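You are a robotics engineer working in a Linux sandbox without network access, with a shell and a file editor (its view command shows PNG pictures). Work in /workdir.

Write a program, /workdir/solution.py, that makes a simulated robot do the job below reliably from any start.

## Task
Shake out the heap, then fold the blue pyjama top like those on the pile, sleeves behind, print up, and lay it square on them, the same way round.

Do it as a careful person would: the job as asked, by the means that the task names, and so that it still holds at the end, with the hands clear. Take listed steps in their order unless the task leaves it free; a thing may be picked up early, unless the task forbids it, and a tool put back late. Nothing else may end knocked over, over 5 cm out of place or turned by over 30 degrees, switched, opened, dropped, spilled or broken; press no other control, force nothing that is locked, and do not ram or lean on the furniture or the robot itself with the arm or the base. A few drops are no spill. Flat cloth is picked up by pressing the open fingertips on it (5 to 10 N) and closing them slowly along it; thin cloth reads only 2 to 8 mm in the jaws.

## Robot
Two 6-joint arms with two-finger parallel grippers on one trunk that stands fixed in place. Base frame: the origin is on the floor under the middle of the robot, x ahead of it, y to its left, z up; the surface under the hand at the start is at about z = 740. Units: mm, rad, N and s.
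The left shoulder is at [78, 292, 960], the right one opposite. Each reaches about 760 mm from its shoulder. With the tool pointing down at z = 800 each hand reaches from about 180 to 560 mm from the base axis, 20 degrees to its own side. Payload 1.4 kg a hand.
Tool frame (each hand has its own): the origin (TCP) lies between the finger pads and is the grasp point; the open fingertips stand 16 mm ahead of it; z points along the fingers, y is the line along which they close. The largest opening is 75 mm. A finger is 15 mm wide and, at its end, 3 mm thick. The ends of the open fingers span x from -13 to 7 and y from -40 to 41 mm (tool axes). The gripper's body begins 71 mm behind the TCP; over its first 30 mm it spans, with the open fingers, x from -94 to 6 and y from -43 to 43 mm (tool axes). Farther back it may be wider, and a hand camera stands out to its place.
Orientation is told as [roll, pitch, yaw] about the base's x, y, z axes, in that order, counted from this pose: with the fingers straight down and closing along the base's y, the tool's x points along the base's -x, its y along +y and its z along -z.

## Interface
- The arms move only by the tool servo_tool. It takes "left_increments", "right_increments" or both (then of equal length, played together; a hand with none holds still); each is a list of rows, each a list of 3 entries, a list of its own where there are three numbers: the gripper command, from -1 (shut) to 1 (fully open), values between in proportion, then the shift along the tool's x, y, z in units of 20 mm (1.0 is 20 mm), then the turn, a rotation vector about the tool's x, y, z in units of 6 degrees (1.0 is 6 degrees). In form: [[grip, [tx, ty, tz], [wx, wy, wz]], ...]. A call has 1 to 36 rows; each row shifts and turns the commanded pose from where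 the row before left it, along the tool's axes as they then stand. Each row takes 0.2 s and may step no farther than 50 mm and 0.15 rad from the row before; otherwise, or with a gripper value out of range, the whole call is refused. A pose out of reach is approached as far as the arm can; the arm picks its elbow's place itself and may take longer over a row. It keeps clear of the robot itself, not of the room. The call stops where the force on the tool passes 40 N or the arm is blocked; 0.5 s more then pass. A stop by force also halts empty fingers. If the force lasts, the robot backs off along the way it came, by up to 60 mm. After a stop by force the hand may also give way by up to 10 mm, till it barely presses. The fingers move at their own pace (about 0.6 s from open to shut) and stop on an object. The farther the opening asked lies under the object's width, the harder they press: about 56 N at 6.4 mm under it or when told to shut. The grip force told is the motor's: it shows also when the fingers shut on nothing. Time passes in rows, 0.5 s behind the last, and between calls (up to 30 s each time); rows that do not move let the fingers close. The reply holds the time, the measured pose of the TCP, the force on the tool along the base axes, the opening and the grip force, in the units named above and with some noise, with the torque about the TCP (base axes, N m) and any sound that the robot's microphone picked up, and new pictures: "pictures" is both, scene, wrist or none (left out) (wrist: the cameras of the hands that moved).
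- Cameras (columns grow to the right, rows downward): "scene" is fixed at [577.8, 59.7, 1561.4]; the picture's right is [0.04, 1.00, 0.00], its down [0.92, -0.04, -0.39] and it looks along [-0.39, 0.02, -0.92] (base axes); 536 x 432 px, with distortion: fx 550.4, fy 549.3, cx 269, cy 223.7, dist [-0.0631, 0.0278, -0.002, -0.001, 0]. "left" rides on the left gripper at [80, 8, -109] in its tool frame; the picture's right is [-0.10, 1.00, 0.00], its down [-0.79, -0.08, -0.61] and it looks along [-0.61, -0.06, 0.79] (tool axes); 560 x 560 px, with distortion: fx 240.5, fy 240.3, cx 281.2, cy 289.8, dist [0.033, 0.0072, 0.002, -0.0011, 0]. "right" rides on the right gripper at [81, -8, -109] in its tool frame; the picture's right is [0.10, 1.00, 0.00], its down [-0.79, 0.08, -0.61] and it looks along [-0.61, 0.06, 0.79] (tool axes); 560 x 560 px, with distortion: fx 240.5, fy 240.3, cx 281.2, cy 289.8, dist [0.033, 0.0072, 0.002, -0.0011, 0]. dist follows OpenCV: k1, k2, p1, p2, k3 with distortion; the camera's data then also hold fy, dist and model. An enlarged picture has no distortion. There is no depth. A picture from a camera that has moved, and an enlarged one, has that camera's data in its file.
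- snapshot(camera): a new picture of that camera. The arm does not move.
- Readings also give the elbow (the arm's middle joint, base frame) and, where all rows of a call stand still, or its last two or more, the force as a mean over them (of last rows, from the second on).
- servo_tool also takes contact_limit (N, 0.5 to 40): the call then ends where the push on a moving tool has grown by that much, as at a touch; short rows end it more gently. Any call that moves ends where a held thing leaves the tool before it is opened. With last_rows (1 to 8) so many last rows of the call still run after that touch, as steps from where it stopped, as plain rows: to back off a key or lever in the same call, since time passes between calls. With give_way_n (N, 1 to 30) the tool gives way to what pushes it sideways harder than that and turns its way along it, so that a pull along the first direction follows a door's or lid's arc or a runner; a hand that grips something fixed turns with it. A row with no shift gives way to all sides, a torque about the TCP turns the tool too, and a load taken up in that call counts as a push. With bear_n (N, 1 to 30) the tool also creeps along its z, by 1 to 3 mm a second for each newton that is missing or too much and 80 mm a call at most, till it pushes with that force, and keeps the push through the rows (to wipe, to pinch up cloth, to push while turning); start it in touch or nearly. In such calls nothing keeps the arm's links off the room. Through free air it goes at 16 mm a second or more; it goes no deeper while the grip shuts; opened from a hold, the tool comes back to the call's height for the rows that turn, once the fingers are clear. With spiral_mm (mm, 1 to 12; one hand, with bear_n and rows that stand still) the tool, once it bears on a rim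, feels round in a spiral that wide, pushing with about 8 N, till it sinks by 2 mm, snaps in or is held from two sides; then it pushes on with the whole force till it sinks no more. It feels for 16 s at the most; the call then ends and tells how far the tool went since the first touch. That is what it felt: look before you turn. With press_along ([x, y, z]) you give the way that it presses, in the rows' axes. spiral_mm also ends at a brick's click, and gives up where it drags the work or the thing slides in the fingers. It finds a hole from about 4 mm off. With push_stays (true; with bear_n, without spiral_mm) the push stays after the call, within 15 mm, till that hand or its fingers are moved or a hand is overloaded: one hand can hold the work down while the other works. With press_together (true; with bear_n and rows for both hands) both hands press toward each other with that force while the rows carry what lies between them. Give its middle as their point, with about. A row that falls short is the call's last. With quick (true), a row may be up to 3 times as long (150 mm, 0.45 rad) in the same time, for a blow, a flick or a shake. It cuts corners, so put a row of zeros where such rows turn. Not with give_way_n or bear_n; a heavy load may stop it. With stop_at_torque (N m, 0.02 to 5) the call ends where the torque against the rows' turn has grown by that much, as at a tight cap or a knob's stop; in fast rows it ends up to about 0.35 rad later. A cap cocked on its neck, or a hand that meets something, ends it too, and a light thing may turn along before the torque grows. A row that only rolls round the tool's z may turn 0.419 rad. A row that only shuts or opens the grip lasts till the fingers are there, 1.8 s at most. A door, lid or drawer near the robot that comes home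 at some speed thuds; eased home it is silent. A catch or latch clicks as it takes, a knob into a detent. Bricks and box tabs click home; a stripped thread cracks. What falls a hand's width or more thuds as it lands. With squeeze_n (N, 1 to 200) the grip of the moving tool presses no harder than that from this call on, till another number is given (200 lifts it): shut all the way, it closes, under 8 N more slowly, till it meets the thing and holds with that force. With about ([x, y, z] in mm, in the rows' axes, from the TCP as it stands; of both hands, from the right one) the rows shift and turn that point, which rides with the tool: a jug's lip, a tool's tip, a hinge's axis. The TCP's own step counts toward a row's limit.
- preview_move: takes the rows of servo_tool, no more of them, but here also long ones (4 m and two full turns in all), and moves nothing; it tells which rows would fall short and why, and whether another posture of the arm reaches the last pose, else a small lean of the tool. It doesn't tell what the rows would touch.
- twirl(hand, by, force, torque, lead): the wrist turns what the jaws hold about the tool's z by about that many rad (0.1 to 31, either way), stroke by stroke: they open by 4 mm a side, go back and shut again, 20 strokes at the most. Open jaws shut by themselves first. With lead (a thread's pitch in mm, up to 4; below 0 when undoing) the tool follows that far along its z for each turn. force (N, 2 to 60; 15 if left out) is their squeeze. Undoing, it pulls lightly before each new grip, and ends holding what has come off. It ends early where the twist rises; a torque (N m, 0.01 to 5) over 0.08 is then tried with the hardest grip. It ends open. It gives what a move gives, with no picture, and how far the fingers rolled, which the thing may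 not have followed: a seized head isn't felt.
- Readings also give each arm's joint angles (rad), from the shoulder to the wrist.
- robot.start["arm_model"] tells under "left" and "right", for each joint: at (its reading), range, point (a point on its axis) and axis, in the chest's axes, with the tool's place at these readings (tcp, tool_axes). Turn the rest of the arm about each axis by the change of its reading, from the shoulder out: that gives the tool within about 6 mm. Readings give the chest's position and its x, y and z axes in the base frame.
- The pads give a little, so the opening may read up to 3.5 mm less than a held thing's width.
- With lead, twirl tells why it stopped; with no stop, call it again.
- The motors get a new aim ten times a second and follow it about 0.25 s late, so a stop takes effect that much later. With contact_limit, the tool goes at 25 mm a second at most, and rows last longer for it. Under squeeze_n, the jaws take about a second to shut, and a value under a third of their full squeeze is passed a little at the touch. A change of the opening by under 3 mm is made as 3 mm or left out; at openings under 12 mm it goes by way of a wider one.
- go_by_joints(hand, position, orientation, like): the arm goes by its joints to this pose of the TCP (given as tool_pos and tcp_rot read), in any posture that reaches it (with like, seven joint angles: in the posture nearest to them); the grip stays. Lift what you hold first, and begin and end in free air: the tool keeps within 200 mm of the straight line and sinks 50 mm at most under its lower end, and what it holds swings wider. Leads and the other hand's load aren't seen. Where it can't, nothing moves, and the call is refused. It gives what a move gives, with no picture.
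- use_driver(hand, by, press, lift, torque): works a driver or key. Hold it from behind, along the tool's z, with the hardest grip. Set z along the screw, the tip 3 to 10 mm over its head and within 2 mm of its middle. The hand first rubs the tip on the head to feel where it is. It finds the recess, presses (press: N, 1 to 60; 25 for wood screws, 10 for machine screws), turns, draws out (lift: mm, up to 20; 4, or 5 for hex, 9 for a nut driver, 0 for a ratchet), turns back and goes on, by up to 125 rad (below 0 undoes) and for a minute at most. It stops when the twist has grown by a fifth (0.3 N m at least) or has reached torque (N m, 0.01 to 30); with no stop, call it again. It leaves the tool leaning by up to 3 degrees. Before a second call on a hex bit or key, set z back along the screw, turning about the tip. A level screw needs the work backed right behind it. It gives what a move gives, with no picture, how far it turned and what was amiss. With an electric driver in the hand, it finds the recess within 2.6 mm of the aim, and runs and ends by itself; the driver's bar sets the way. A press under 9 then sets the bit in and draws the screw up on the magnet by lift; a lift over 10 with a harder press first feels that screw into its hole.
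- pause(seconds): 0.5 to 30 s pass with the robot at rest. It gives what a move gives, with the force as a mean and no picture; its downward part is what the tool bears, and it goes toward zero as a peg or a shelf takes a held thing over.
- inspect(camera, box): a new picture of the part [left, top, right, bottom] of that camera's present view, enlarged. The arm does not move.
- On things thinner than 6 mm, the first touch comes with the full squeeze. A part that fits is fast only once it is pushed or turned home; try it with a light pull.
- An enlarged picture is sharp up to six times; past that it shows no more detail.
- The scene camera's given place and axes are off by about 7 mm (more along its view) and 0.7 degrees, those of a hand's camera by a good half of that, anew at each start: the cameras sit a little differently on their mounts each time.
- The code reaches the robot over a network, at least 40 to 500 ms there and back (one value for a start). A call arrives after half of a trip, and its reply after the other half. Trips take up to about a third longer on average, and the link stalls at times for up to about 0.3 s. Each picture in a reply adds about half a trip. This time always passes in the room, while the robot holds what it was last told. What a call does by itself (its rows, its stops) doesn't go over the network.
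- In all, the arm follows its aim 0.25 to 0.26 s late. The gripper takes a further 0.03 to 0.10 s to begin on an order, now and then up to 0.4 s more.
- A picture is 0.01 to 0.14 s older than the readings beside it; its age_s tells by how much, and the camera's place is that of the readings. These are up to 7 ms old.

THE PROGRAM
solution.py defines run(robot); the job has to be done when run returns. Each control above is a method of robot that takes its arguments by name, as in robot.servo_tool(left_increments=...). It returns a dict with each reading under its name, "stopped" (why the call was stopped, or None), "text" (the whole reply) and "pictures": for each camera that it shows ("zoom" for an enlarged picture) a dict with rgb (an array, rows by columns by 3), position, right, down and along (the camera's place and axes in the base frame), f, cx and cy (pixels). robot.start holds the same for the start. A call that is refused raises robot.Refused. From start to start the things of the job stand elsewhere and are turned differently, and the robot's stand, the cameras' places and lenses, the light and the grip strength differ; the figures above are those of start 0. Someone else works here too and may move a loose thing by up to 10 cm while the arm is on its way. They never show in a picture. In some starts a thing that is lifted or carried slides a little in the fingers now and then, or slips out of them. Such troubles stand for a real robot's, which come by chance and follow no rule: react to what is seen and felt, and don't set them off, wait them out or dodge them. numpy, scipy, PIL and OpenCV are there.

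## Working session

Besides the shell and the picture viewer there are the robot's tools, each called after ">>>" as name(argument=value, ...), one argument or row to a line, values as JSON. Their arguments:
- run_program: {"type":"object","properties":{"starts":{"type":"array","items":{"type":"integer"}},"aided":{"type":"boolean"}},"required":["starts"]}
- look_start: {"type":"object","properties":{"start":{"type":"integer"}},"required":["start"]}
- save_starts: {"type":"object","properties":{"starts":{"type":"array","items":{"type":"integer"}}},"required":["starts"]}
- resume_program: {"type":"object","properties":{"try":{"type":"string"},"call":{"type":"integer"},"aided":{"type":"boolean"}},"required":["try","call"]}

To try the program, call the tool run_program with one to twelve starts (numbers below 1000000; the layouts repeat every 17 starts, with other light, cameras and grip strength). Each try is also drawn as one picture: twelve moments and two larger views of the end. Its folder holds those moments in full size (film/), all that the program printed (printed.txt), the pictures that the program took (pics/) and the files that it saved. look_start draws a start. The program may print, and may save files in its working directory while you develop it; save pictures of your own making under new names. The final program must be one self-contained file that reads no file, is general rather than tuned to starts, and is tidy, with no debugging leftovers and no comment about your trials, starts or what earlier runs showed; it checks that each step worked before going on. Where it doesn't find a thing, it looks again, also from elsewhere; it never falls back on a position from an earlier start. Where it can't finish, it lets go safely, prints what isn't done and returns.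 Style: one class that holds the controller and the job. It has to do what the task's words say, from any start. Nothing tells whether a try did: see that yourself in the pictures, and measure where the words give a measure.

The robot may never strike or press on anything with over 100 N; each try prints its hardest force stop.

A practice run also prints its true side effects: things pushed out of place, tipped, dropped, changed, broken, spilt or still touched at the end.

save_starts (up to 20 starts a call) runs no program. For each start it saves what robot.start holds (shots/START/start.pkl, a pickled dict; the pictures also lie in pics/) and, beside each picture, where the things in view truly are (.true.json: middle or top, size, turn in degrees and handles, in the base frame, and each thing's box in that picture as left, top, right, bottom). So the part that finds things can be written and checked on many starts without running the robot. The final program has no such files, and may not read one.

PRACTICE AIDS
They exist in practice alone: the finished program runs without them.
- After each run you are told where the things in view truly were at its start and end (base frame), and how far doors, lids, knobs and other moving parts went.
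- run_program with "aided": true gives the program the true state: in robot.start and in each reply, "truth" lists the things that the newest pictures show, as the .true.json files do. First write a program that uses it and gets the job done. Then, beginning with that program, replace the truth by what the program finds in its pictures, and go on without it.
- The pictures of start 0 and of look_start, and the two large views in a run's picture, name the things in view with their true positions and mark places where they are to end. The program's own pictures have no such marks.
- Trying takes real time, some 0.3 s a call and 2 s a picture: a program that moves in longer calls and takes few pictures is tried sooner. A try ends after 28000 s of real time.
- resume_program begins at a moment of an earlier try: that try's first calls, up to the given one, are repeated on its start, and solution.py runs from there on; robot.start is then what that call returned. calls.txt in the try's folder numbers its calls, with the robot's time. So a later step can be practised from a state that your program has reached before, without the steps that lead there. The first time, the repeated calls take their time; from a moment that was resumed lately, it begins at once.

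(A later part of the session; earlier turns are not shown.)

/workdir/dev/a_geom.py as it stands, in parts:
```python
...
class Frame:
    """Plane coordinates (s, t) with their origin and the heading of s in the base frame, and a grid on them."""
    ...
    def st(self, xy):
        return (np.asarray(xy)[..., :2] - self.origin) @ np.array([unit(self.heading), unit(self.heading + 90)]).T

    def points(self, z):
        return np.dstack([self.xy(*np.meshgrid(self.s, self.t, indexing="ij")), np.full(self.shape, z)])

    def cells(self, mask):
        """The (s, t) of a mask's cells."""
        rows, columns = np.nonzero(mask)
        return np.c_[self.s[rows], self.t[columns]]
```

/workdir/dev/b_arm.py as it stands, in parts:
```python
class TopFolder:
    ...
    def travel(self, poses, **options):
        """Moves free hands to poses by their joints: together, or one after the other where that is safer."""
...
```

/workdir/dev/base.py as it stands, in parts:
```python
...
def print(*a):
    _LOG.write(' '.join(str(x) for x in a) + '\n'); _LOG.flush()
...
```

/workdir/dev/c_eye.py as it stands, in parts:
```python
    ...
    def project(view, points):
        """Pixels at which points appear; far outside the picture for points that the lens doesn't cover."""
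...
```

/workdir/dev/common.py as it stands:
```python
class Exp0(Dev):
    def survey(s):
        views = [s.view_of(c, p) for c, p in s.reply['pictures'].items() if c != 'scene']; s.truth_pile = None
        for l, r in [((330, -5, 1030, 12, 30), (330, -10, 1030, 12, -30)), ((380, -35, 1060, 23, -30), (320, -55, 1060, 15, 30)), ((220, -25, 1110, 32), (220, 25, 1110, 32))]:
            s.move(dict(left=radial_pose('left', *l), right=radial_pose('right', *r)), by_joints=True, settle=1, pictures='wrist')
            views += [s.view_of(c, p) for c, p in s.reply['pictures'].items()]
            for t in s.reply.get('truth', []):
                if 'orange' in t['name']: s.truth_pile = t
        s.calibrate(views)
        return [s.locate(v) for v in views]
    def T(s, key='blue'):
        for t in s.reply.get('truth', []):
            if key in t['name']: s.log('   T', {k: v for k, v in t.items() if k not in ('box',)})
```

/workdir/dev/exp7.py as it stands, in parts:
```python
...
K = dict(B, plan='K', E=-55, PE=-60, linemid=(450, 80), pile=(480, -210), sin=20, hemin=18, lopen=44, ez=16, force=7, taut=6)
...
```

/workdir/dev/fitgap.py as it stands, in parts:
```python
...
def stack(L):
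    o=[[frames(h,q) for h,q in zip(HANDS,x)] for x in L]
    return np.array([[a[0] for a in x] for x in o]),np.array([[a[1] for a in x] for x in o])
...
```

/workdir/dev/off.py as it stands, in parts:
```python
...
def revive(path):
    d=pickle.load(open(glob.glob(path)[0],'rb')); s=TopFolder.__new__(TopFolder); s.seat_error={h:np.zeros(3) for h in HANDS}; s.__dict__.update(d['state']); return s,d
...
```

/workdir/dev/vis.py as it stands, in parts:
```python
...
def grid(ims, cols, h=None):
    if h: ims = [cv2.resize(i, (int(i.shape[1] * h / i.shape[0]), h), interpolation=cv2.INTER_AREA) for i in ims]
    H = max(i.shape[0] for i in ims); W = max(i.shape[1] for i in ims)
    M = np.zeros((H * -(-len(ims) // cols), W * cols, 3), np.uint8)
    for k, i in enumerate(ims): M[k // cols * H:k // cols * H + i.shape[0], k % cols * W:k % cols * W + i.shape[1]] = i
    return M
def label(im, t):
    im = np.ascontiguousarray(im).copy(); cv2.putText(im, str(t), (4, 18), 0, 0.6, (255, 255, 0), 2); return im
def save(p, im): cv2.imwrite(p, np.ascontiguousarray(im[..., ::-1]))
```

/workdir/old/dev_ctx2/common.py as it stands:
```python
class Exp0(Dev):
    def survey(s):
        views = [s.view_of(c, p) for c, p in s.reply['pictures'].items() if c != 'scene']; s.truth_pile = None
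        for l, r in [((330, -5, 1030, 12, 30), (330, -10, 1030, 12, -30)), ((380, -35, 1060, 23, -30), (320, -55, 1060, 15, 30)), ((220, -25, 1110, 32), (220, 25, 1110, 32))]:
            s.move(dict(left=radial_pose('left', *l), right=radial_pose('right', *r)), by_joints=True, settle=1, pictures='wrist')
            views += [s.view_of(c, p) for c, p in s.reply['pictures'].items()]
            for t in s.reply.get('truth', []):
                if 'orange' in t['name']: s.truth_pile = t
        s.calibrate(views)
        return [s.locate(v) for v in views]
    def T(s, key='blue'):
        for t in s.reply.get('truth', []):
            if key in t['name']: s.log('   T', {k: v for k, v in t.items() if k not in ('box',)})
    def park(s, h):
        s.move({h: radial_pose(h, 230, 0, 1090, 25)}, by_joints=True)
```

View /workdir/tmp/b.png

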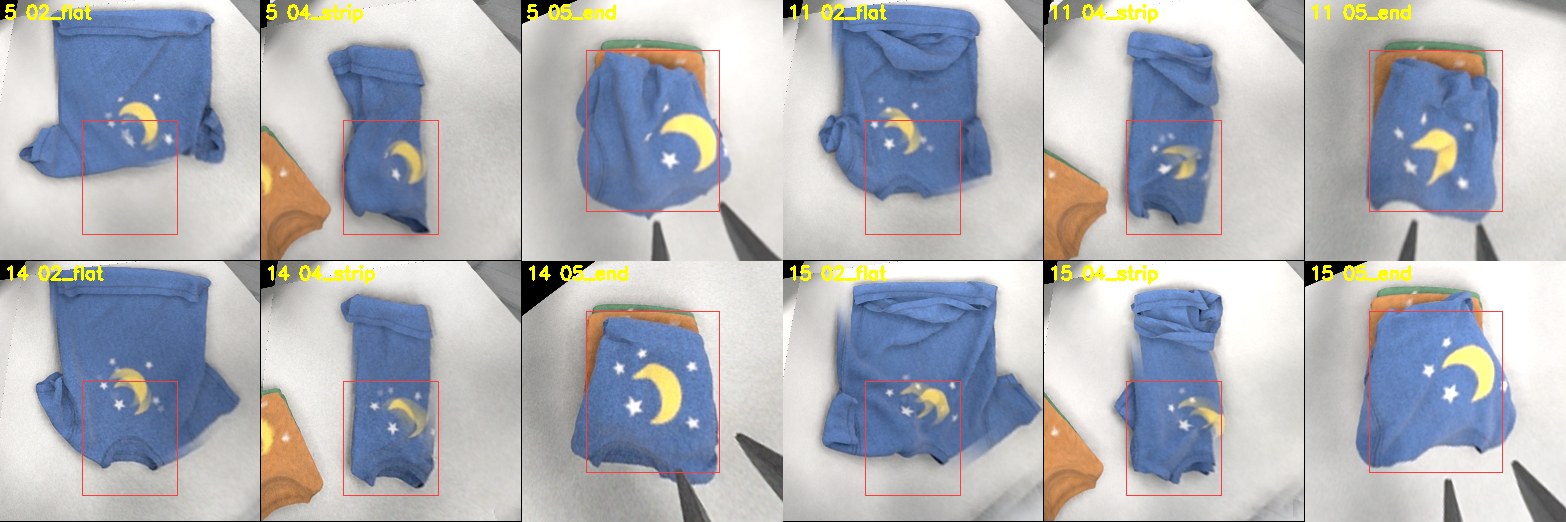

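View /workdir/tmp/a.png

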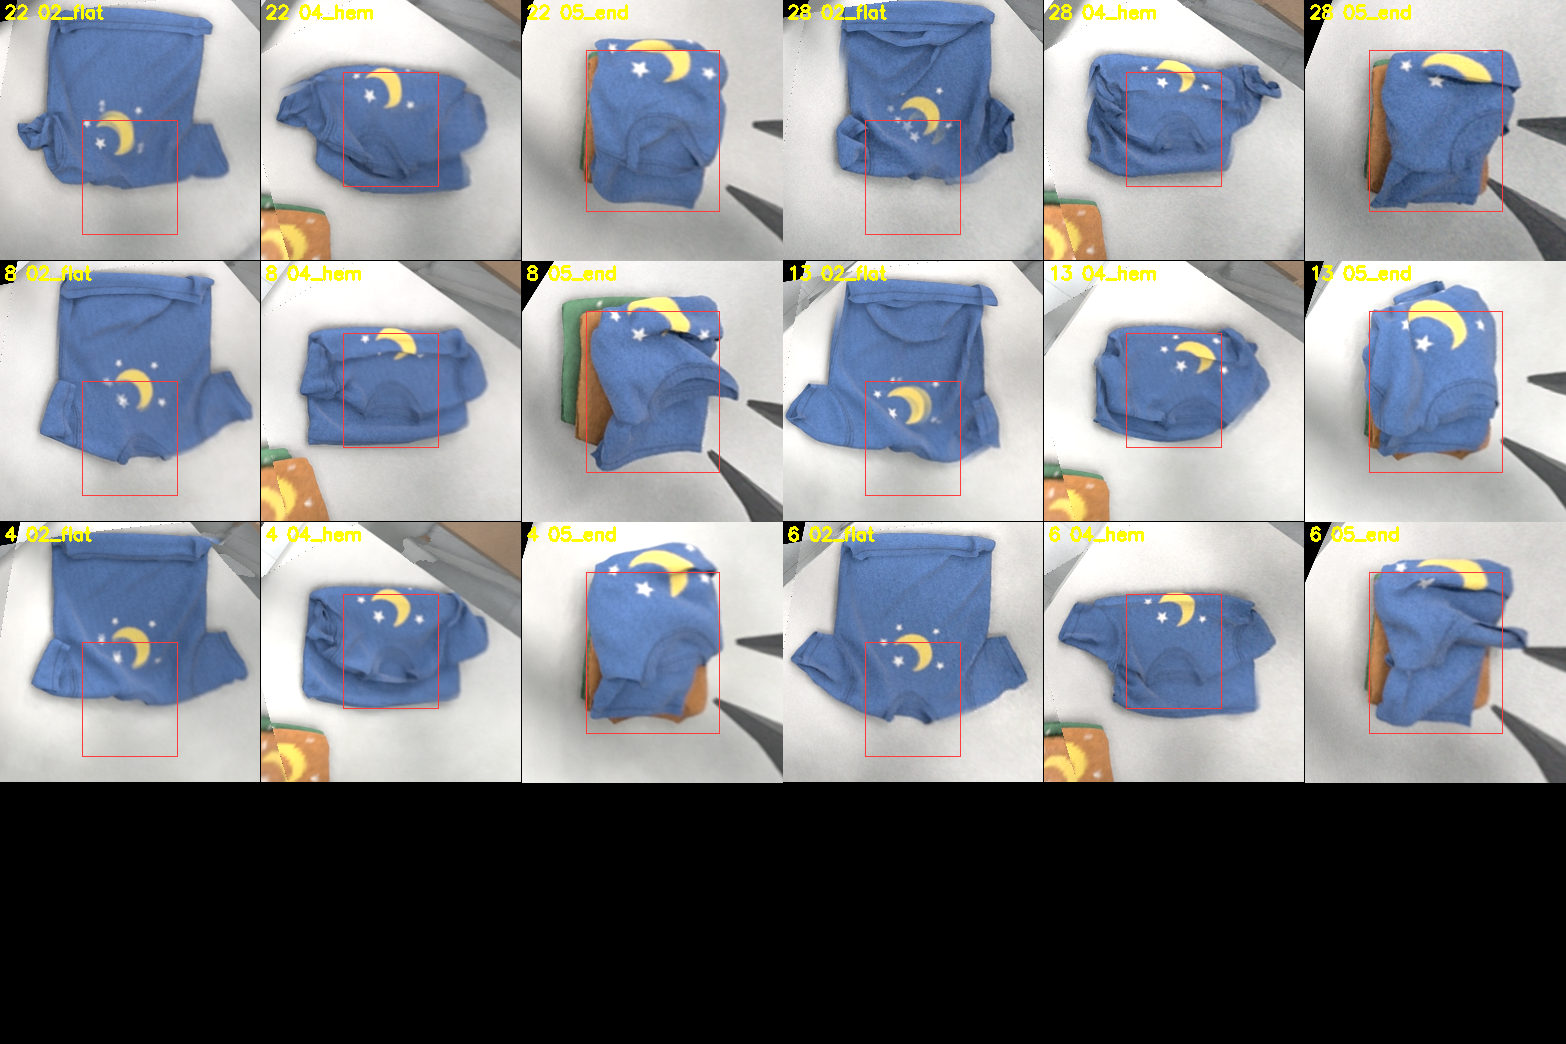

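```bash
cd /workdir; export OMP_NUM_THREADS=1
cat > tmp/m1.py <<'E'
exec(open('/workdir/dev/off.py').read())
ims=[]
for k in (8,14,6,11):
    s,d=revive(f'runs/021_start{k}/02_flat.pkl'); F=Frame(*d['frame'])
    for v in d['views']:
        g=Frame(F.origin,F.heading,(20,320),(-150,150),0.75); im=cv2.remap(v['rgb'],*s.project(v,g.points(746)),cv2.INTER_CUBIC)
        r,gr,b=im.transpose(2,0,1); Y=g.cells((r>1.6*b)&(gr>0.7*r)&(r>0.5)); c=Y.mean(0)
        W=(r>0.55)&(b>0.8*r)&(np.linalg.norm(np.stack(np.meshgrid(g.s,g.t,indexing='ij'),-1)-c,axis=-1)<85); lab,n=ndimage.label(W)
        print(k,v['camera'],c,len(Y)*.5625,[(tuple((g.cells(lab==i+1).mean(0)-c).round().astype(int).tolist()),int((lab==i+1).sum()*.5625)) for i in range(n)], 'neck',F.st(np.array([t for t in d['truth'] if 'blue' in t['name']][0]['neck']))-c)
        ims.append(label((im.clip(0,2)**0.8*235).clip(0,255).astype(np.uint8)[::-1,::-1],f'{k} {v["camera"]}'))
save('tmp/a.png',grid(ims,4))
E
python3 tmp/m1.py
```

```text
8 left [224.4 -19.5] 1872.5625 [((-7, 6), 380), ((-36, -44), 145), ((-30, 37), 308), ((6, 67), 140), ((37, -29), 114), ((42, 41), 119)] neck [-141.7    0.2]
8 right [217.  -23.7] 1755.5625 [((-45, -4), 64), ((-35, -46), 140), ((-30, 36), 267), ((-39, 0), 1), ((-35, -2), 7), ((-34, -20), 6), ((-31, -22), 1), ((-15, -25), 35), ((-26, -3), 5), ((-21, -3), 1), ((-14, 0), 10), ((-4, 6), 11), ((0, 10), 0), ((8, 64), 116), ((1, 12), 2), ((7, -21), 12), ((4, 15), 5), ((9, 40), 58), ((5, 19), 1), ((6, 21), 1), ((18, -12), 21), ((26, 19), 46), ((25, -3), 2), ((26, -1), 1), ((37, -30), 104), ((41, 41), 105)] neck [-134.3    4.4]
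14 left [227.3  -8. ] 1824.1875 [((-45, 2), 38), ((-45, -7), 1), ((-44, -8), 1), ((-43, -10), 2), ((-36, -44), 112), ((-42, -12), 1), ((-41, -13), 0), ((-40, -14), 0), ((-39, -15), 0), ((-39, -15), 0), ((-28, 38), 261), ((-38, -17), 1), ((-38, 1), 0), ((-36, -18), 0), ((-36, -18), 0), ((-35, 0), 1), ((-34, -19), 2), ((-34, 0), 1), ((-33, -21), 0), ((-32, -1), 1), ((-31, -22), 2), ((-30, -2), 1), ((-28, -23), 1), ((-26, -24), 1), ((-24, -24), 1), ((-20, -25), 6), ((-20, -2), 2), ((-17, -1), 1), ((-13, -27), 3), ((-14, 0), 1), ((-13, 0), 1), ((-10, 2), 4), ((-6, -26), 1), ((-7, 3), 1), ((-6, 4), 0), ((-5, 5), 0), ((-3, -25), 1), ((-4, 6), 0), ((-3, 6), 0), ((-3, 7), 0), ((-1, -24), 1), ((-2, 8), 0), ((-1, 9), 0), ((0, 9), 0), ((1, -24), 1), ((0, 10), 0), ((1, 11), 0), ((2, 12), 2), ((3, -23), 1), ((10, 69), 137), ((4, 15), 2), ((5, -22), 0), ((5, 17), 1), ((6, 19), 0), ((9, 44), 37), ((6, -21), 0), ((6, 21), 0), ((8, 25), 6), ((8, -21), 0), ((9, -19), 2), ((11, -18), 0), ((12, -18), 1), ((13, -17), 0), ((14, -16), 0), ((15, -15), 0), ((15, -15), 0), ((16, -14), 0), ((16, 43), 0), ((17, -13), 0), ((17, 42), 0), ((18, -12), 0), ((18, 41), 1), ((19, -11), 1), ((19, 40), 0), ((20, -10), 0), ((22, 37), 6), ((21, -9), 2), ((22, -7), 1), ((23, -6), 0), ((24, -3), 0), ((24, 33), 0), ((24, -2), 1), ((24, 32), 1), ((25, -1), 1), ((26, 29), 6), ((26, 1), 1), ((27, 3), 1), ((27, 6), 2), ((27, 24), 2), ((28, 10), 1), ((28, 21), 2), ((29, 16), 2), ((35, -30), 93), ((42, 43), 100)] neck [-143.3   12.7]
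14 right [210.4 -15.9] 1791.5625 [((-45, 2), 40), ((-43, -10), 0), ((-36, -45), 123), ((-43, -10), 0), ((-42, -12), 0), ((-36, -18), 18), ((-28, 38), 268), ((-37, 1), 0), ((-36, 0), 1), ((-34, -1), 3), ((-31, -2), 1), ((-28, -23), 0), ((-26, -24), 2), ((-23, -25), 1), ((-19, -26), 4), ((-19, -2), 6), ((-13, 0), 5), ((-9, 2), 1), ((-5, -26), 5), ((-7, 2), 1), ((-6, 3), 0), ((-5, 4), 0), ((-4, 5), 0), ((-4, 5), 0), ((-3, 6), 0), ((-2, 7), 0), ((-1, 8), 0), ((0, -25), 1), ((0, 9), 2), ((1, 11), 1), ((2, -24), 1), ((2, 12), 0), ((10, 69), 142), ((3, 13), 1), ((4, -23), 0), ((5, 16), 4), ((9, 45), 31), ((6, 19), 1), ((7, -21), 2), ((7, 21), 1), ((8, 31), 15), ((12, -18), 8), ((16, -15), 0), ((16, 43), 0), ((17, -14), 1), ((17, 42), 0), ((17, 41), 0), ((18, -13), 0), ((18, 41), 0), ((20, -10), 5), ((19, 40), 0), ((22, 36), 9), ((23, -6), 3), ((24, -3), 0), ((24, 31), 2), ((26, 2), 9), ((27, 25), 10), ((28, 13), 9), ((35, -31), 100), ((42, 42), 110)] neck [-126.4   20.6]
6 left [218.1 -13.4] 1810.6875 [((-43, 1), 65), ((-35, -42), 132), ((-27, 40), 283), ((-37, 4), 2), ((-31, 1), 11), ((-30, -20), 10), ((-17, -25), 21), ((-21, -1), 3), ((-16, 0), 1), ((-12, 1), 4), ((-9, 2), 1), ((-8, 3), 0), ((-3, 6), 8), ((-3, -25), 5), ((0, 10), 0), ((1, -23), 1), ((1, 10), 0), ((1, 11), 0), ((2, 12), 1), ((11, -19), 16), ((4, 14), 1), ((11, 70), 143), ((4, 15), 1), ((5, 17), 1), ((6, 18), 1), ((9, 44), 46), ((8, 25), 11), ((19, -13), 4), ((18, 41), 0), ((19, 39), 3), ((21, -10), 2), ((22, 35), 6), ((22, -8), 1), ((23, -6), 1), ((24, -5), 0), ((24, 31), 1), ((27, 13), 38), ((33, -33), 96), ((41, 40), 108)] neck [-135.1   40.1]
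6 right [219.1 -10. ] 1767.9375 [((-27, -11), 155), ((-35, -42), 146), ((-27, 40), 287), ((-15, 3), 50), ((4, 16), 3), ((10, 69), 145), ((6, 19), 1), ((11, 39), 74), ((21, -9), 17), ((27, 14), 42), ((33, -34), 101), ((40, 40), 105)] neck [-136.    36.7]
11 left [225.7  24.6] 1677.9375 [((-6, 7), 327), ((-35, -46), 147), ((-25, 38), 317), ((-24, -3), 1), ((-5, 5), 45), ((13, 67), 164), ((33, -29), 113), ((44, 39), 118)] neck [-124.7   -6. ]
11 right [208.  11.] 1690.3125 [((-29, -6), 176), ((-35, -45), 151), ((-26, 37), 303), ((-9, -26), 5), ((-3, -25), 6), ((20, 4), 95), ((4, 16), 1), ((5, 18), 0), ((10, 38), 72), ((12, 66), 146), ((32, -29), 106), ((42, 38), 112)] neck [-107.     7.7]
```

View /workdir/tmp/a.png

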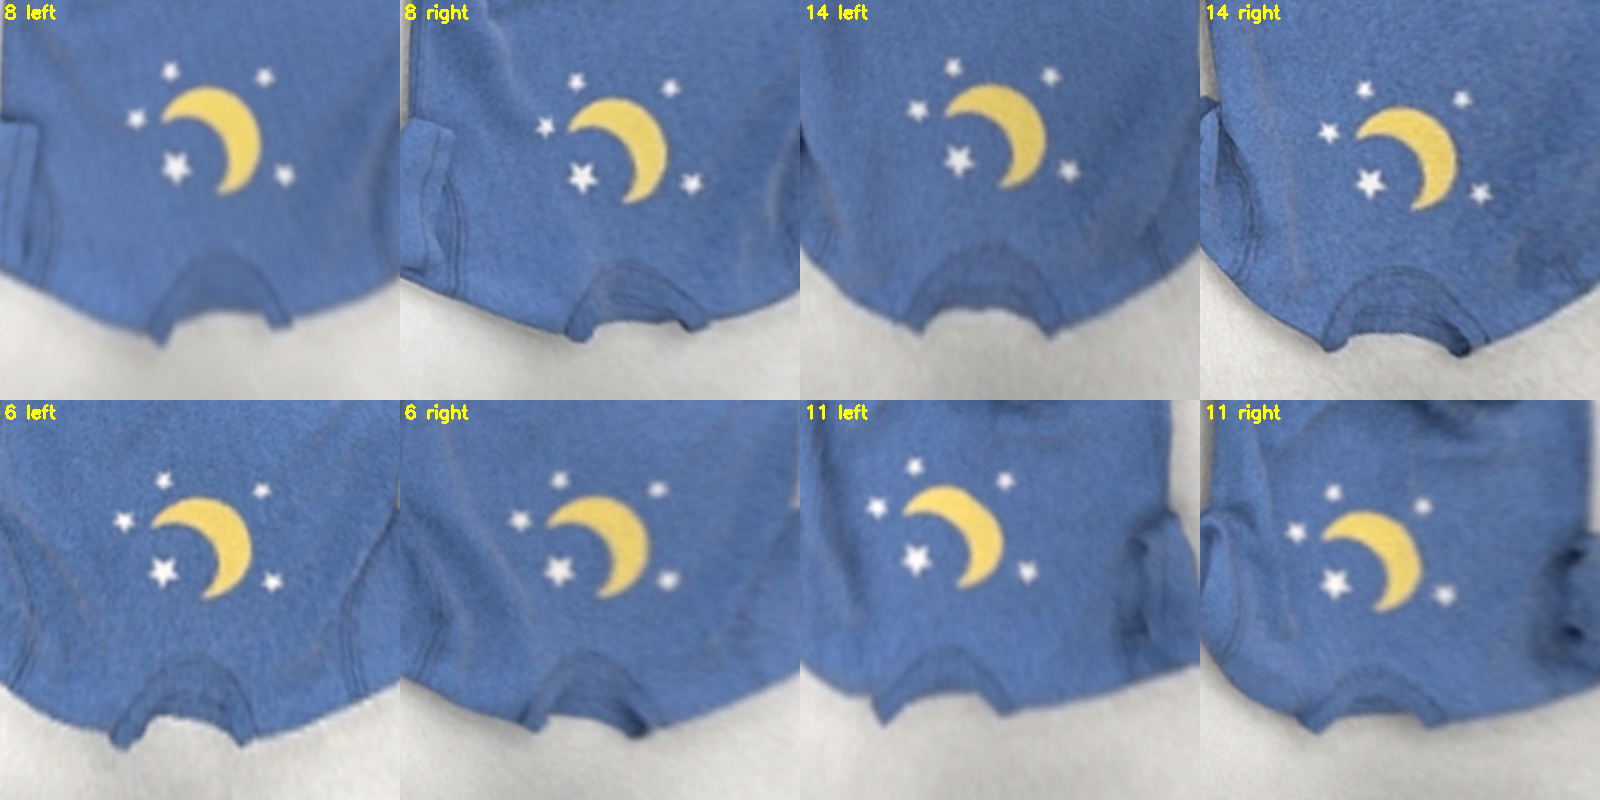

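```bash
cd /workdir; ls; ls dev; wc -l dev/*.py; cat dev/mk.sh
```

```text
dev
log.txt
old
pics
runs
shots
solution.py
start0
tmp
a_geom.py
b_arm.py
base.py
c_eye.py
common.py
d_map.py
e_hand.py
exp1.py
exp2.py
exp3.py
exp4.py
exp5.py
exp6.py
exp7.py
exp_probe.py
exp_probe2.py
exp_survey.py
fake.py
fitcal.py
fitcal2.py
fitcal3.py
fitgap.py
g_pile.py
kin.py
manh.py
mk.sh
off.py
probe3.py
push1.py
sfm.py
show.py
st.py
stage.py
vis.py
z_dev.py
   179 dev/a_geom.py
   176 dev/b_arm.py
   189 dev/base.py
   164 dev/c_eye.py
    13 dev/common.py
    56 dev/d_map.py
    97 dev/e_hand.py
    53 dev/exp1.py
   107 dev/exp2.py
   109 dev/exp3.py
   139 dev/exp4.py
   131 dev/exp5.py
   109 dev/exp6.py
   152 dev/exp7.py
    27 dev/exp_probe.py
    29 dev/exp_probe2.py
     7 dev/exp_survey.py
    42 dev/fake.py
    54 dev/fitcal.py
    26 dev/fitcal2.py
    45 dev/fitcal3.py
    41 dev/fitgap.py
    91 dev/g_pile.py
    48 dev/kin.py
    58 dev/manh.py
    20 dev/off.py
    31 dev/probe3.py
    24 dev/push1.py
    38 dev/sfm.py
     9 dev/show.py
    20 dev/st.py
    19 dev/stage.py
    30 dev/vis.py
    21 dev/z_dev.py
  2354 total
#!/bin/bash
cd /workdir; cat dev/[a-y]_*.py dev/z_dev.py dev/common.py dev/$1.py > solution.py; python3 -m pyflakes solution.py 2>/dev/null; python3 -c "import ast;ast.parse(open('solution.py').read())"
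```

```bash
cd /workdir; cat dev/a_geom.py dev/b_arm.py
```

```text
"""Shakes out a crumpled pyjama top, folds it and lays it on the pile of folded ones.

Units are mm, degrees and N, in the robot's base frame. A pose is (position, rotation matrix) of a
hand's TCP. On the garment, s runs from the collar to the hem and t across it from its middle.
"""
import itertools

import cv2
import numpy as np
from scipy import ndimage
from scipy.optimize import least_squares
from scipy.spatial.transform import Rotation

HANDS = ("left", "right")
TABLE_Z = 740.0
PILE_Z = 782.0
PILE_HALF = np.array([114.5, 94.5])
UP = np.array([0.0, 0.0, 1.0])
FINGERS_DOWN = np.diag([-1.0, 1.0, -1.0])
FINGERTIPS = np.array([-3.0, 0.0, 16.0])
OPEN_TIP = np.array([5.1, 39.6, 16.0])
WRIST_TO_TCP = np.array([44.0, 0.0, 166.3])
ARM_BASE = {"left": np.array([60.0, 300.0, 960.0]), "right": np.array([60.0, -300.0, 960.0])}
SHOULDER, UPPER_ARM, FOREARM, FOREARM_BEND, WRIST = 20.0, 264.0, 252.24, 0.24018, 73.9
JOINT_MIN = np.array([-2.58, -1.535, 0.6, -1.535, 0.035, -2.059])
JOINT_MAX = np.array([2.58, 2.059, 3.054, 1.535, 3.106, 2.059])
ARM_STIFFNESS = 65000.0  # N/mm downward, times the square of the reach
PLATFORM = np.array([262.0, 494.0, 935.0])
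# Spheres that wrap an arm: link (upper arm, forearm, wrist, tool), x and z on it, radius, and how far the centre
# stays from the platform and from the table.
SPHERE_LINK, SPHERE_X, SPHERE_Z, SPHERE_RADIUS, PLATFORM_GAP, TABLE_GAP = np.array([
    [0, 190, 0, 40, 0, 0], [0, 266, 0, 55, 0, 0], [1, 68, 43, 52, 50, 50], [1, 122, 34, 38, 50, 50],
    [1, 184, 12, 33, 45, 50], [1, 256, 0, 42, 50, 60], [2, 0, -78, 38, 22, 60], [2, 50, -82, 35, 22, 40],
    [2, 90, -88, 29, 22, 40], [3, -44, -130, 42, 22, 60], [3, -44, -90, 52, 22, 55], [3, -28, -55, 42, 22, 38],
    [3, -10, -25, 26, 22, 15], [3, 0, 0, 20, 22, -99], [3, 25, -115, 18, 22, 25], [3, 80, -109, 22, 22, 26]]).T


def turn(axis, degrees):
    """Rotation matrix about the x (0), y (1) or z (2) axis."""
    c, s = np.cos(np.radians(degrees)), np.sin(np.radians(degrees))
    i, j = (axis + 1) % 3, (axis + 2) % 3
    matrix = np.eye(3)
    matrix[i, i], matrix[i, j], matrix[j, i], matrix[j, j] = c, -s, s, c
    return matrix


def from_rotvec(vector):
    return Rotation.from_rotvec(vector).as_matrix()


def to_rotvec(matrix):
    return Rotation.from_matrix(matrix).as_rotvec()


def unit(degrees):
    return np.array([np.cos(np.radians(degrees)), np.sin(np.radians(degrees))])


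def bearing(vector):
    return float(np.degrees(np.arctan2(vector[1], vector[0])))


def wrap(degrees, period=360.0):
    return (degrees + period / 2) % period - period / 2


def at_height(xy, z):
    return np.array([xy[0], xy[1], z], float)


def attitude(heading, tilt, spin=0.0):
    """Fingers that lean by tilt toward the heading; at no spin they close across the heading."""
    return turn(2, heading) @ turn(1, -tilt) @ turn(2, spin) @ FINGERS_DOWN


def joints_for(hand, pose):
    """Joint angles (rad) that give a pose; where the arm is too short, the elbow's lies far beyond its range."""
    position, rotation = pose[:2]
    wrist = position - rotation @ WRIST_TO_TCP - ARM_BASE[hand]
    pan = np.arctan2(wrist[1], wrist[0])
    into_plane = turn(2, -np.degrees(pan))
    fingers, wrist = into_plane @ rotation[:, 2], into_plane @ wrist
    side, pitch = np.arcsin(np.clip(fingers[1], -1, 1)), np.arctan2(fingers[0], -fingers[2])
    u, v = wrist[0] - SHOULDER - WRIST * np.sin(pitch), wrist[2] + WRIST * np.cos(pitch)
    span = np.hypot(u, v)
    cosine = (UPPER_ARM ** 2 + span ** 2 - FOREARM ** 2) / (2 * UPPER_ARM * span)
    upper = np.arctan2(v, u) + np.arccos(np.clip(cosine, -1, 1))
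    fore = np.arctan2(v - UPPER_ARM * np.sin(upper), u - UPPER_ARM * np.cos(upper)) - FOREARM_BEND
    lacking = max(span - UPPER_ARM - FOREARM, 0) / 50
    roll = (turn(1, -np.degrees(pitch)) @ turn(0, np.degrees(side))).T @ into_plane @ rotation @ FINGERS_DOWN
    return np.array([pan, np.pi / 2 - upper, upper - fore - lacking, np.pi / 2 + fore - pitch, np.pi / 2 + side,
                     np.arctan2(roll[1, 0], roll[0, 0])])


def pose_for(hand, joints):
    upper = np.pi / 2 - joints[1]
    fore = upper - joints[2] + FOREARM_BEND
    pitch = np.pi - joints[1] - joints[2] - joints[3]
    wrist = np.array([SHOULDER + UPPER_ARM * np.cos(upper) + FOREARM * np.cos(fore) + WRIST * np.sin(pitch), 0.0,
                      UPPER_ARM * np.sin(upper) + FOREARM * np.sin(fore) - WRIST * np.cos(pitch)])
    pan = turn(2, np.degrees(joints[0]))
    rotation = (pan @ turn(1, -np.degrees(pitch)) @ turn(0, np.degrees(joints[4]) - 90)
                @ turn(2, np.degrees(joints[5])) @ FINGERS_DOWN)
    return ARM_BASE[hand] + pan @ wrist + rotation @ WRIST_TO_TCP, rotation


def spheres(hand, pose, joints):
    """Centres of the spheres that wrap an arm."""
    upper = np.pi / 2 - joints[1]
    slopes = np.exp(1j * np.array([upper, upper - joints[2] + FOREARM_BEND, np.pi - joints[1:4].sum()]))
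    starts = SHOULDER + np.cumsum([0, UPPER_ARM * slopes[0], FOREARM * slopes[1]])
    on_arm = SPHERE_LINK < 3
    link = SPHERE_LINK[on_arm]
    flat = starts[link] + slopes[link] * (SPHERE_X + 1j * SPHERE_Z)[on_arm]
    arm = ARM_BASE[hand] + np.array([flat.real * np.cos(joints[0]), flat.real * np.sin(joints[0]), flat.imag]).T
    return np.vstack([arm, pose[0] + np.array([SPHERE_X, SPHERE_Z]).T[~on_arm] @ pose[1][:, ::2].T])


def sphere_gaps(left, right):
    return np.linalg.norm(left[:, None] - right, axis=2) - SPHERE_RADIUS[:, None] - SPHERE_RADIUS


def gap_between(poses):
    """The free space between the two arms at {hand: pose}."""
    return float(sphere_gaps(*(spheres(hand, poses[hand], joints_for(hand, poses[hand])) for hand in HANDS)).min())


def tips_of(pose):
    return pose[0] + pose[1] @ FINGERTIPS


def on_tips(point, rotation):
    """The pose whose lowest fingertip edge is at a point."""
    return np.array(point, float) - rotation @ FINGERTIPS + UP * 9 * abs(rotation[2, 0]), rotation


def raised(pose, height):
    return pose[0] + UP * height, pose[1]


def backed(pose, distance):
    return pose[0] - distance * pose[1][:, 2], pose[1]


def azimuth(hand, point):
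    return bearing(np.asarray(point)[:2] - ARM_BASE[hand][:2])


def radial_pose(hand, radius, azimuth, z, tilt, spin=0.0):
    return at_height(ARM_BASE[hand][:2] + radius * unit(azimuth), z), attitude(azimuth, tilt, spin)


class Unfinished(Exception):
    """The job cannot go on; the message tells why."""


class Frame:
    """Plane coordinates (s, t) with their origin and the heading of s in the base frame, and a grid on them."""

    def __init__(self, origin, heading, s_range=(-400, 400), t_range=(-400, 400), cell=2.0):
        self.origin, self.heading, self.cell = np.array(origin[:2], float), heading, cell
        self.s, self.t = np.arange(*s_range, cell), np.arange(*t_range, cell)
        self.shape = len(self.s), len(self.t)

    def xy(self, s, t):
        return self.origin + np.multiply.outer(s, unit(self.heading)) + np.multiply.outer(t, unit(self.heading + 90))

    def st(self, xy):
        return (np.asarray(xy)[..., :2] - self.origin) @ np.array([unit(self.heading), unit(self.heading + 90)]).T

    def points(self, z):
        return np.dstack([self.xy(*np.meshgrid(self.s, self.t, indexing="ij")), np.full(self.shape, z)])

    def cells(self, mask):
        """The (s, t) of a mask's cells."""
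        return np.c_[self.s[rows], self.t[columns]]




class TopFolder:
    """The controller of both arms and their cameras, and the folding job."""

    def __init__(self, robot):
        self.robot = robot
        self.reply = robot.start
        self.wrist_error = {hand: np.zeros(6) for hand in HANDS}
        self.mount_error = {hand: np.zeros(3) for hand in HANDS}
        self.seat_error = {hand: np.zeros(3) for hand in HANDS}
        self.opening = {hand: float(self.reply[hand + "_finger_gap"]) for hand in HANDS}
        self.sent = {hand: self.read_pose(hand) for hand in HANDS}
        self.white = {}
        self.room_yaw = None
        self.table = None

    # ------------------------------------------------------------------ postures

    def read_pose(self, hand):
        rotation = Rotation.from_euler("xyz", self.reply[hand + "_tcp_rot"]).as_matrix() @ FINGERS_DOWN
        return np.array(self.reply[hand + "_tool_pos"], float), rotation

    def shifted(self, hand, pose, sign):
        """Turns a pose as read into the true one (sign 1), or a true one into its reading (sign -1)."""
        joints = joints_for(hand, pose)
        return pose_for(hand, joints + sign * self.wrist_error[hand]) if joints[2] > FOREARM_BEND else pose[:2]

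    def pose(self, hand):
        return self.shifted(hand, self.read_pose(hand), 1)

    def aim(self, hand):
        return self.shifted(hand, self.sent[hand], 1)

    def strains(self, poses, floor=TABLE_Z):
        """By how much poses (about mm) pass the margins kept from the joints' ends, the platform and the table.

        The second result tells how far the two arms come inside the margin between them.
        """
        own, centres = [], {}
        for hand, pose in poses.items():
            joints = joints_for(hand, pose)
            centres[hand] = spheres(hand, pose, joints)
            joints = joints - self.wrist_error[hand]
            beyond = np.abs(centres[hand][:, :2]) - PLATFORM[:2]
            clear = np.sqrt((np.maximum(beyond, 0) ** 2).sum(axis=1) + (centres[hand][:, 2] - PLATFORM[2]) ** 2)
            clear += 0.6 * np.clip(beyond.max(axis=1), -60, 0)
            own += [(0.1 - np.minimum(joints - JOINT_MIN, JOINT_MAX - joints)) * 120, PLATFORM_GAP - clear,
                    TABLE_GAP + floor - centres[hand][:, 2]]
        mutual = 45 - sphere_gaps(centres["left"], centres["right"]).min(axis=1) if len(poses) == 2 else np.zeros(1)
        return np.maximum(np.concatenate(own), 0), np.maximum(mutual, 0)

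    def arranged(self, points, wishes, guesses=None, twist=15.0, lean=25.0, level=1.0, floor=TABLE_Z, rises=(0,)):
        """Poses with the fingertips at points that fit the arms, turned as near to the wished rotations as can be.

        twist and lean tell by how many degrees they may readily differ; level, how far (sine) the closing line may
        slope. Gives the cost and the poses; the cost is infinite where they do not fit.
        """
        hands, guesses = list(points), guesses or wishes

        def poses_of(values):
            return {hand: on_tips(points[hand], from_rotvec(values[3 * index:][:3]) @ guesses[hand])
                    for index, hand in enumerate(hands)}

        def misfit(values):
            poses = poses_of(values)
            parts = [values / 1.2]
            for rise in rises:
                own, mutual = self.strains({hand: raised(pose, rise) for hand, pose in poses.items()}, floor)
                parts += [own, mutual / 8]
            for hand, (_, rotation) in poses.items():
                turned = wrap(bearing(rotation[:, 1]) - bearing(wishes[hand][:, 1]))
                parts += [[turned / twist, rotation[2, 1] / level], (rotation - wishes[hand])[:, 2] / np.radians(lean)]
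            return np.concatenate(parts)

        fit = least_squares(misfit, np.zeros(3 * len(hands)), x_scale=0.3, ftol=1e-3, xtol=1e-3, max_nfev=40)
        poses = poses_of(fit.x)
        own, mutual = self.strains(poses, floor)
        return (fit.cost if own.max() < 7 and mutual.max() < 38 else np.inf), poses

    def eased(self, hand, pose):
        """The pose, leant and turned as far as the arm needs to fit."""
        if self.strains({hand: pose})[0].max() < 7:
            return pose
        point = tips_of(pose) - UP * 9 * abs(pose[1][2, 0])
        cost, poses = self.arranged({hand: point}, {hand: pose[1]})
        if np.isinf(cost):
            raise Unfinished("a place is out of the %s arm's reach" % hand)
        return poses[hand]

    # ------------------------------------------------------------------ moves

    def play(self, paths, **options):
        """Plays lists of (position, rotation, opening), one entry a row; tells whether all of it was done."""
        count = len(next(iter(paths.values())))
        if count > 36:
            return (self.play({hand: path[:count // 2] for hand, path in paths.items()}, **options)
                    and self.play({hand: path[count // 2:] for hand, path in paths.items()}, **options))
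        ends, rows = {}, {}
        for hand, path in paths.items():
            position, rotation = self.sent[hand]
            rows[hand + "_increments"] = steps = []
            for entry in path:
                next_position, next_rotation = self.shifted(hand, entry, -1)
                steps.append([float(np.clip(entry[2] / 37.5 - 1, -1, 1)),
                              (rotation.T @ (next_position - position) / 20).tolist(),
                              (to_rotvec(rotation.T @ next_rotation) / np.radians(6)).tolist()])
                position, rotation = next_position, next_rotation
            ends[hand] = position, rotation
        self.reply = self.robot.servo_tool(**rows, **options)
        done = not self.reply["stopped"] and "out of reach" not in self.reply["text"]
        for hand, path in paths.items():
            self.sent[hand] = ends[hand] if done else self.read_pose(hand)
            self.opening[hand] = path[-1][2]
        return done

    @staticmethod
    def between(hand, start, end, count, by_joints):
        shares = np.arange(1, count + 1) / count
        if by_joints:
            first, last = joints_for(hand, start), joints_for(hand, end)
            return [pose_for(hand, first + (last - first) * share) for share in shares]
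        twist = to_rotvec(start[1].T @ end[1])
        return [(start[0] + (end[0] - start[0]) * share, start[1] @ from_rotvec(twist * share)) for share in shares]

    def rows_through(self, ways, step, by_joints=False, max_turn=0.135):
        """Cuts equally long lists of poses into rows that the hands can play together."""
        paths = {hand: [] for hand in ways}
        here = {hand: self.aim(hand) for hand in ways}
        for index in range(len(next(iter(ways.values())))):
            count = 1
            while True:
                legs = {hand: self.between(hand, here[hand], ways[hand][index], count, by_joints) for hand in ways}
                need = max(max(np.linalg.norm(b[0] - a[0]) / step, np.linalg.norm(to_rotvec(a[1].T @ b[1])) / max_turn)
                           for hand, leg in legs.items() for a, b in zip([here[hand]] + leg, leg))
                if need <= 1:
                    break
                if count > 100:
                    raise Unfinished("there is no smooth way to a pose")
                count = max(count + 1, int(count * need))
            for hand, leg in legs.items():
                paths[hand] += [pose + (self.opening[hand],) for pose in leg]
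                here[hand] = leg[-1]
        return paths

    def move(self, ways, step=45.0, by_joints=False, settle=0, **options):
        """Moves hands through poses ({hand: pose or list of poses}), then rests for some rows."""
        ways = {hand: [self.eased(hand, pose) for pose in (way if isinstance(way, list) else [way])]
                for hand, way in ways.items()}
        paths = self.rows_through(ways, step, by_joints, 0.4 if options.get("quick") else 0.135)
        return self.play({hand: path + path[-1:] * settle for hand, path in paths.items()}, **options)

    def least_gap(self, paths):
        """The least free space between the arms along paths; a hand that has none stands still."""
        count = len(next(iter(paths.values())))
        return min(gap_between({hand: paths[hand][row] if hand in paths else self.aim(hand) for hand in HANDS})
                   for row in range(count))

    def travel(self, poses, **options):
        """Moves free hands to poses by their joints: together, or one after the other where that is safer."""
        ways = {hand: [self.eased(hand, pose)] for hand, pose in poses.items()}
        if len(poses) == 2:
            plans = [ways] + [{hand: (way if hand == first else [self.aim(hand)]) + way for hand, way in ways.items()}
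                              for first in HANDS]
            ways = max(plans, key=lambda plan: min(self.least_gap(self.rows_through(plan, 45, True)), 45) // 5)
        return self.move(ways, by_joints=True, settle=1, **options)

    def jaws(self, hands, opening):
        return self.play({hand: [self.aim(hand) + (opening,)] for hand in hands})

    def holds(self, hand):
        return self.reply[hand + "_finger_gap"] > 0.7

    def park(self, hand):
        self.travel({hand: radial_pose(hand, 230, 0, 1090, 25)})
```

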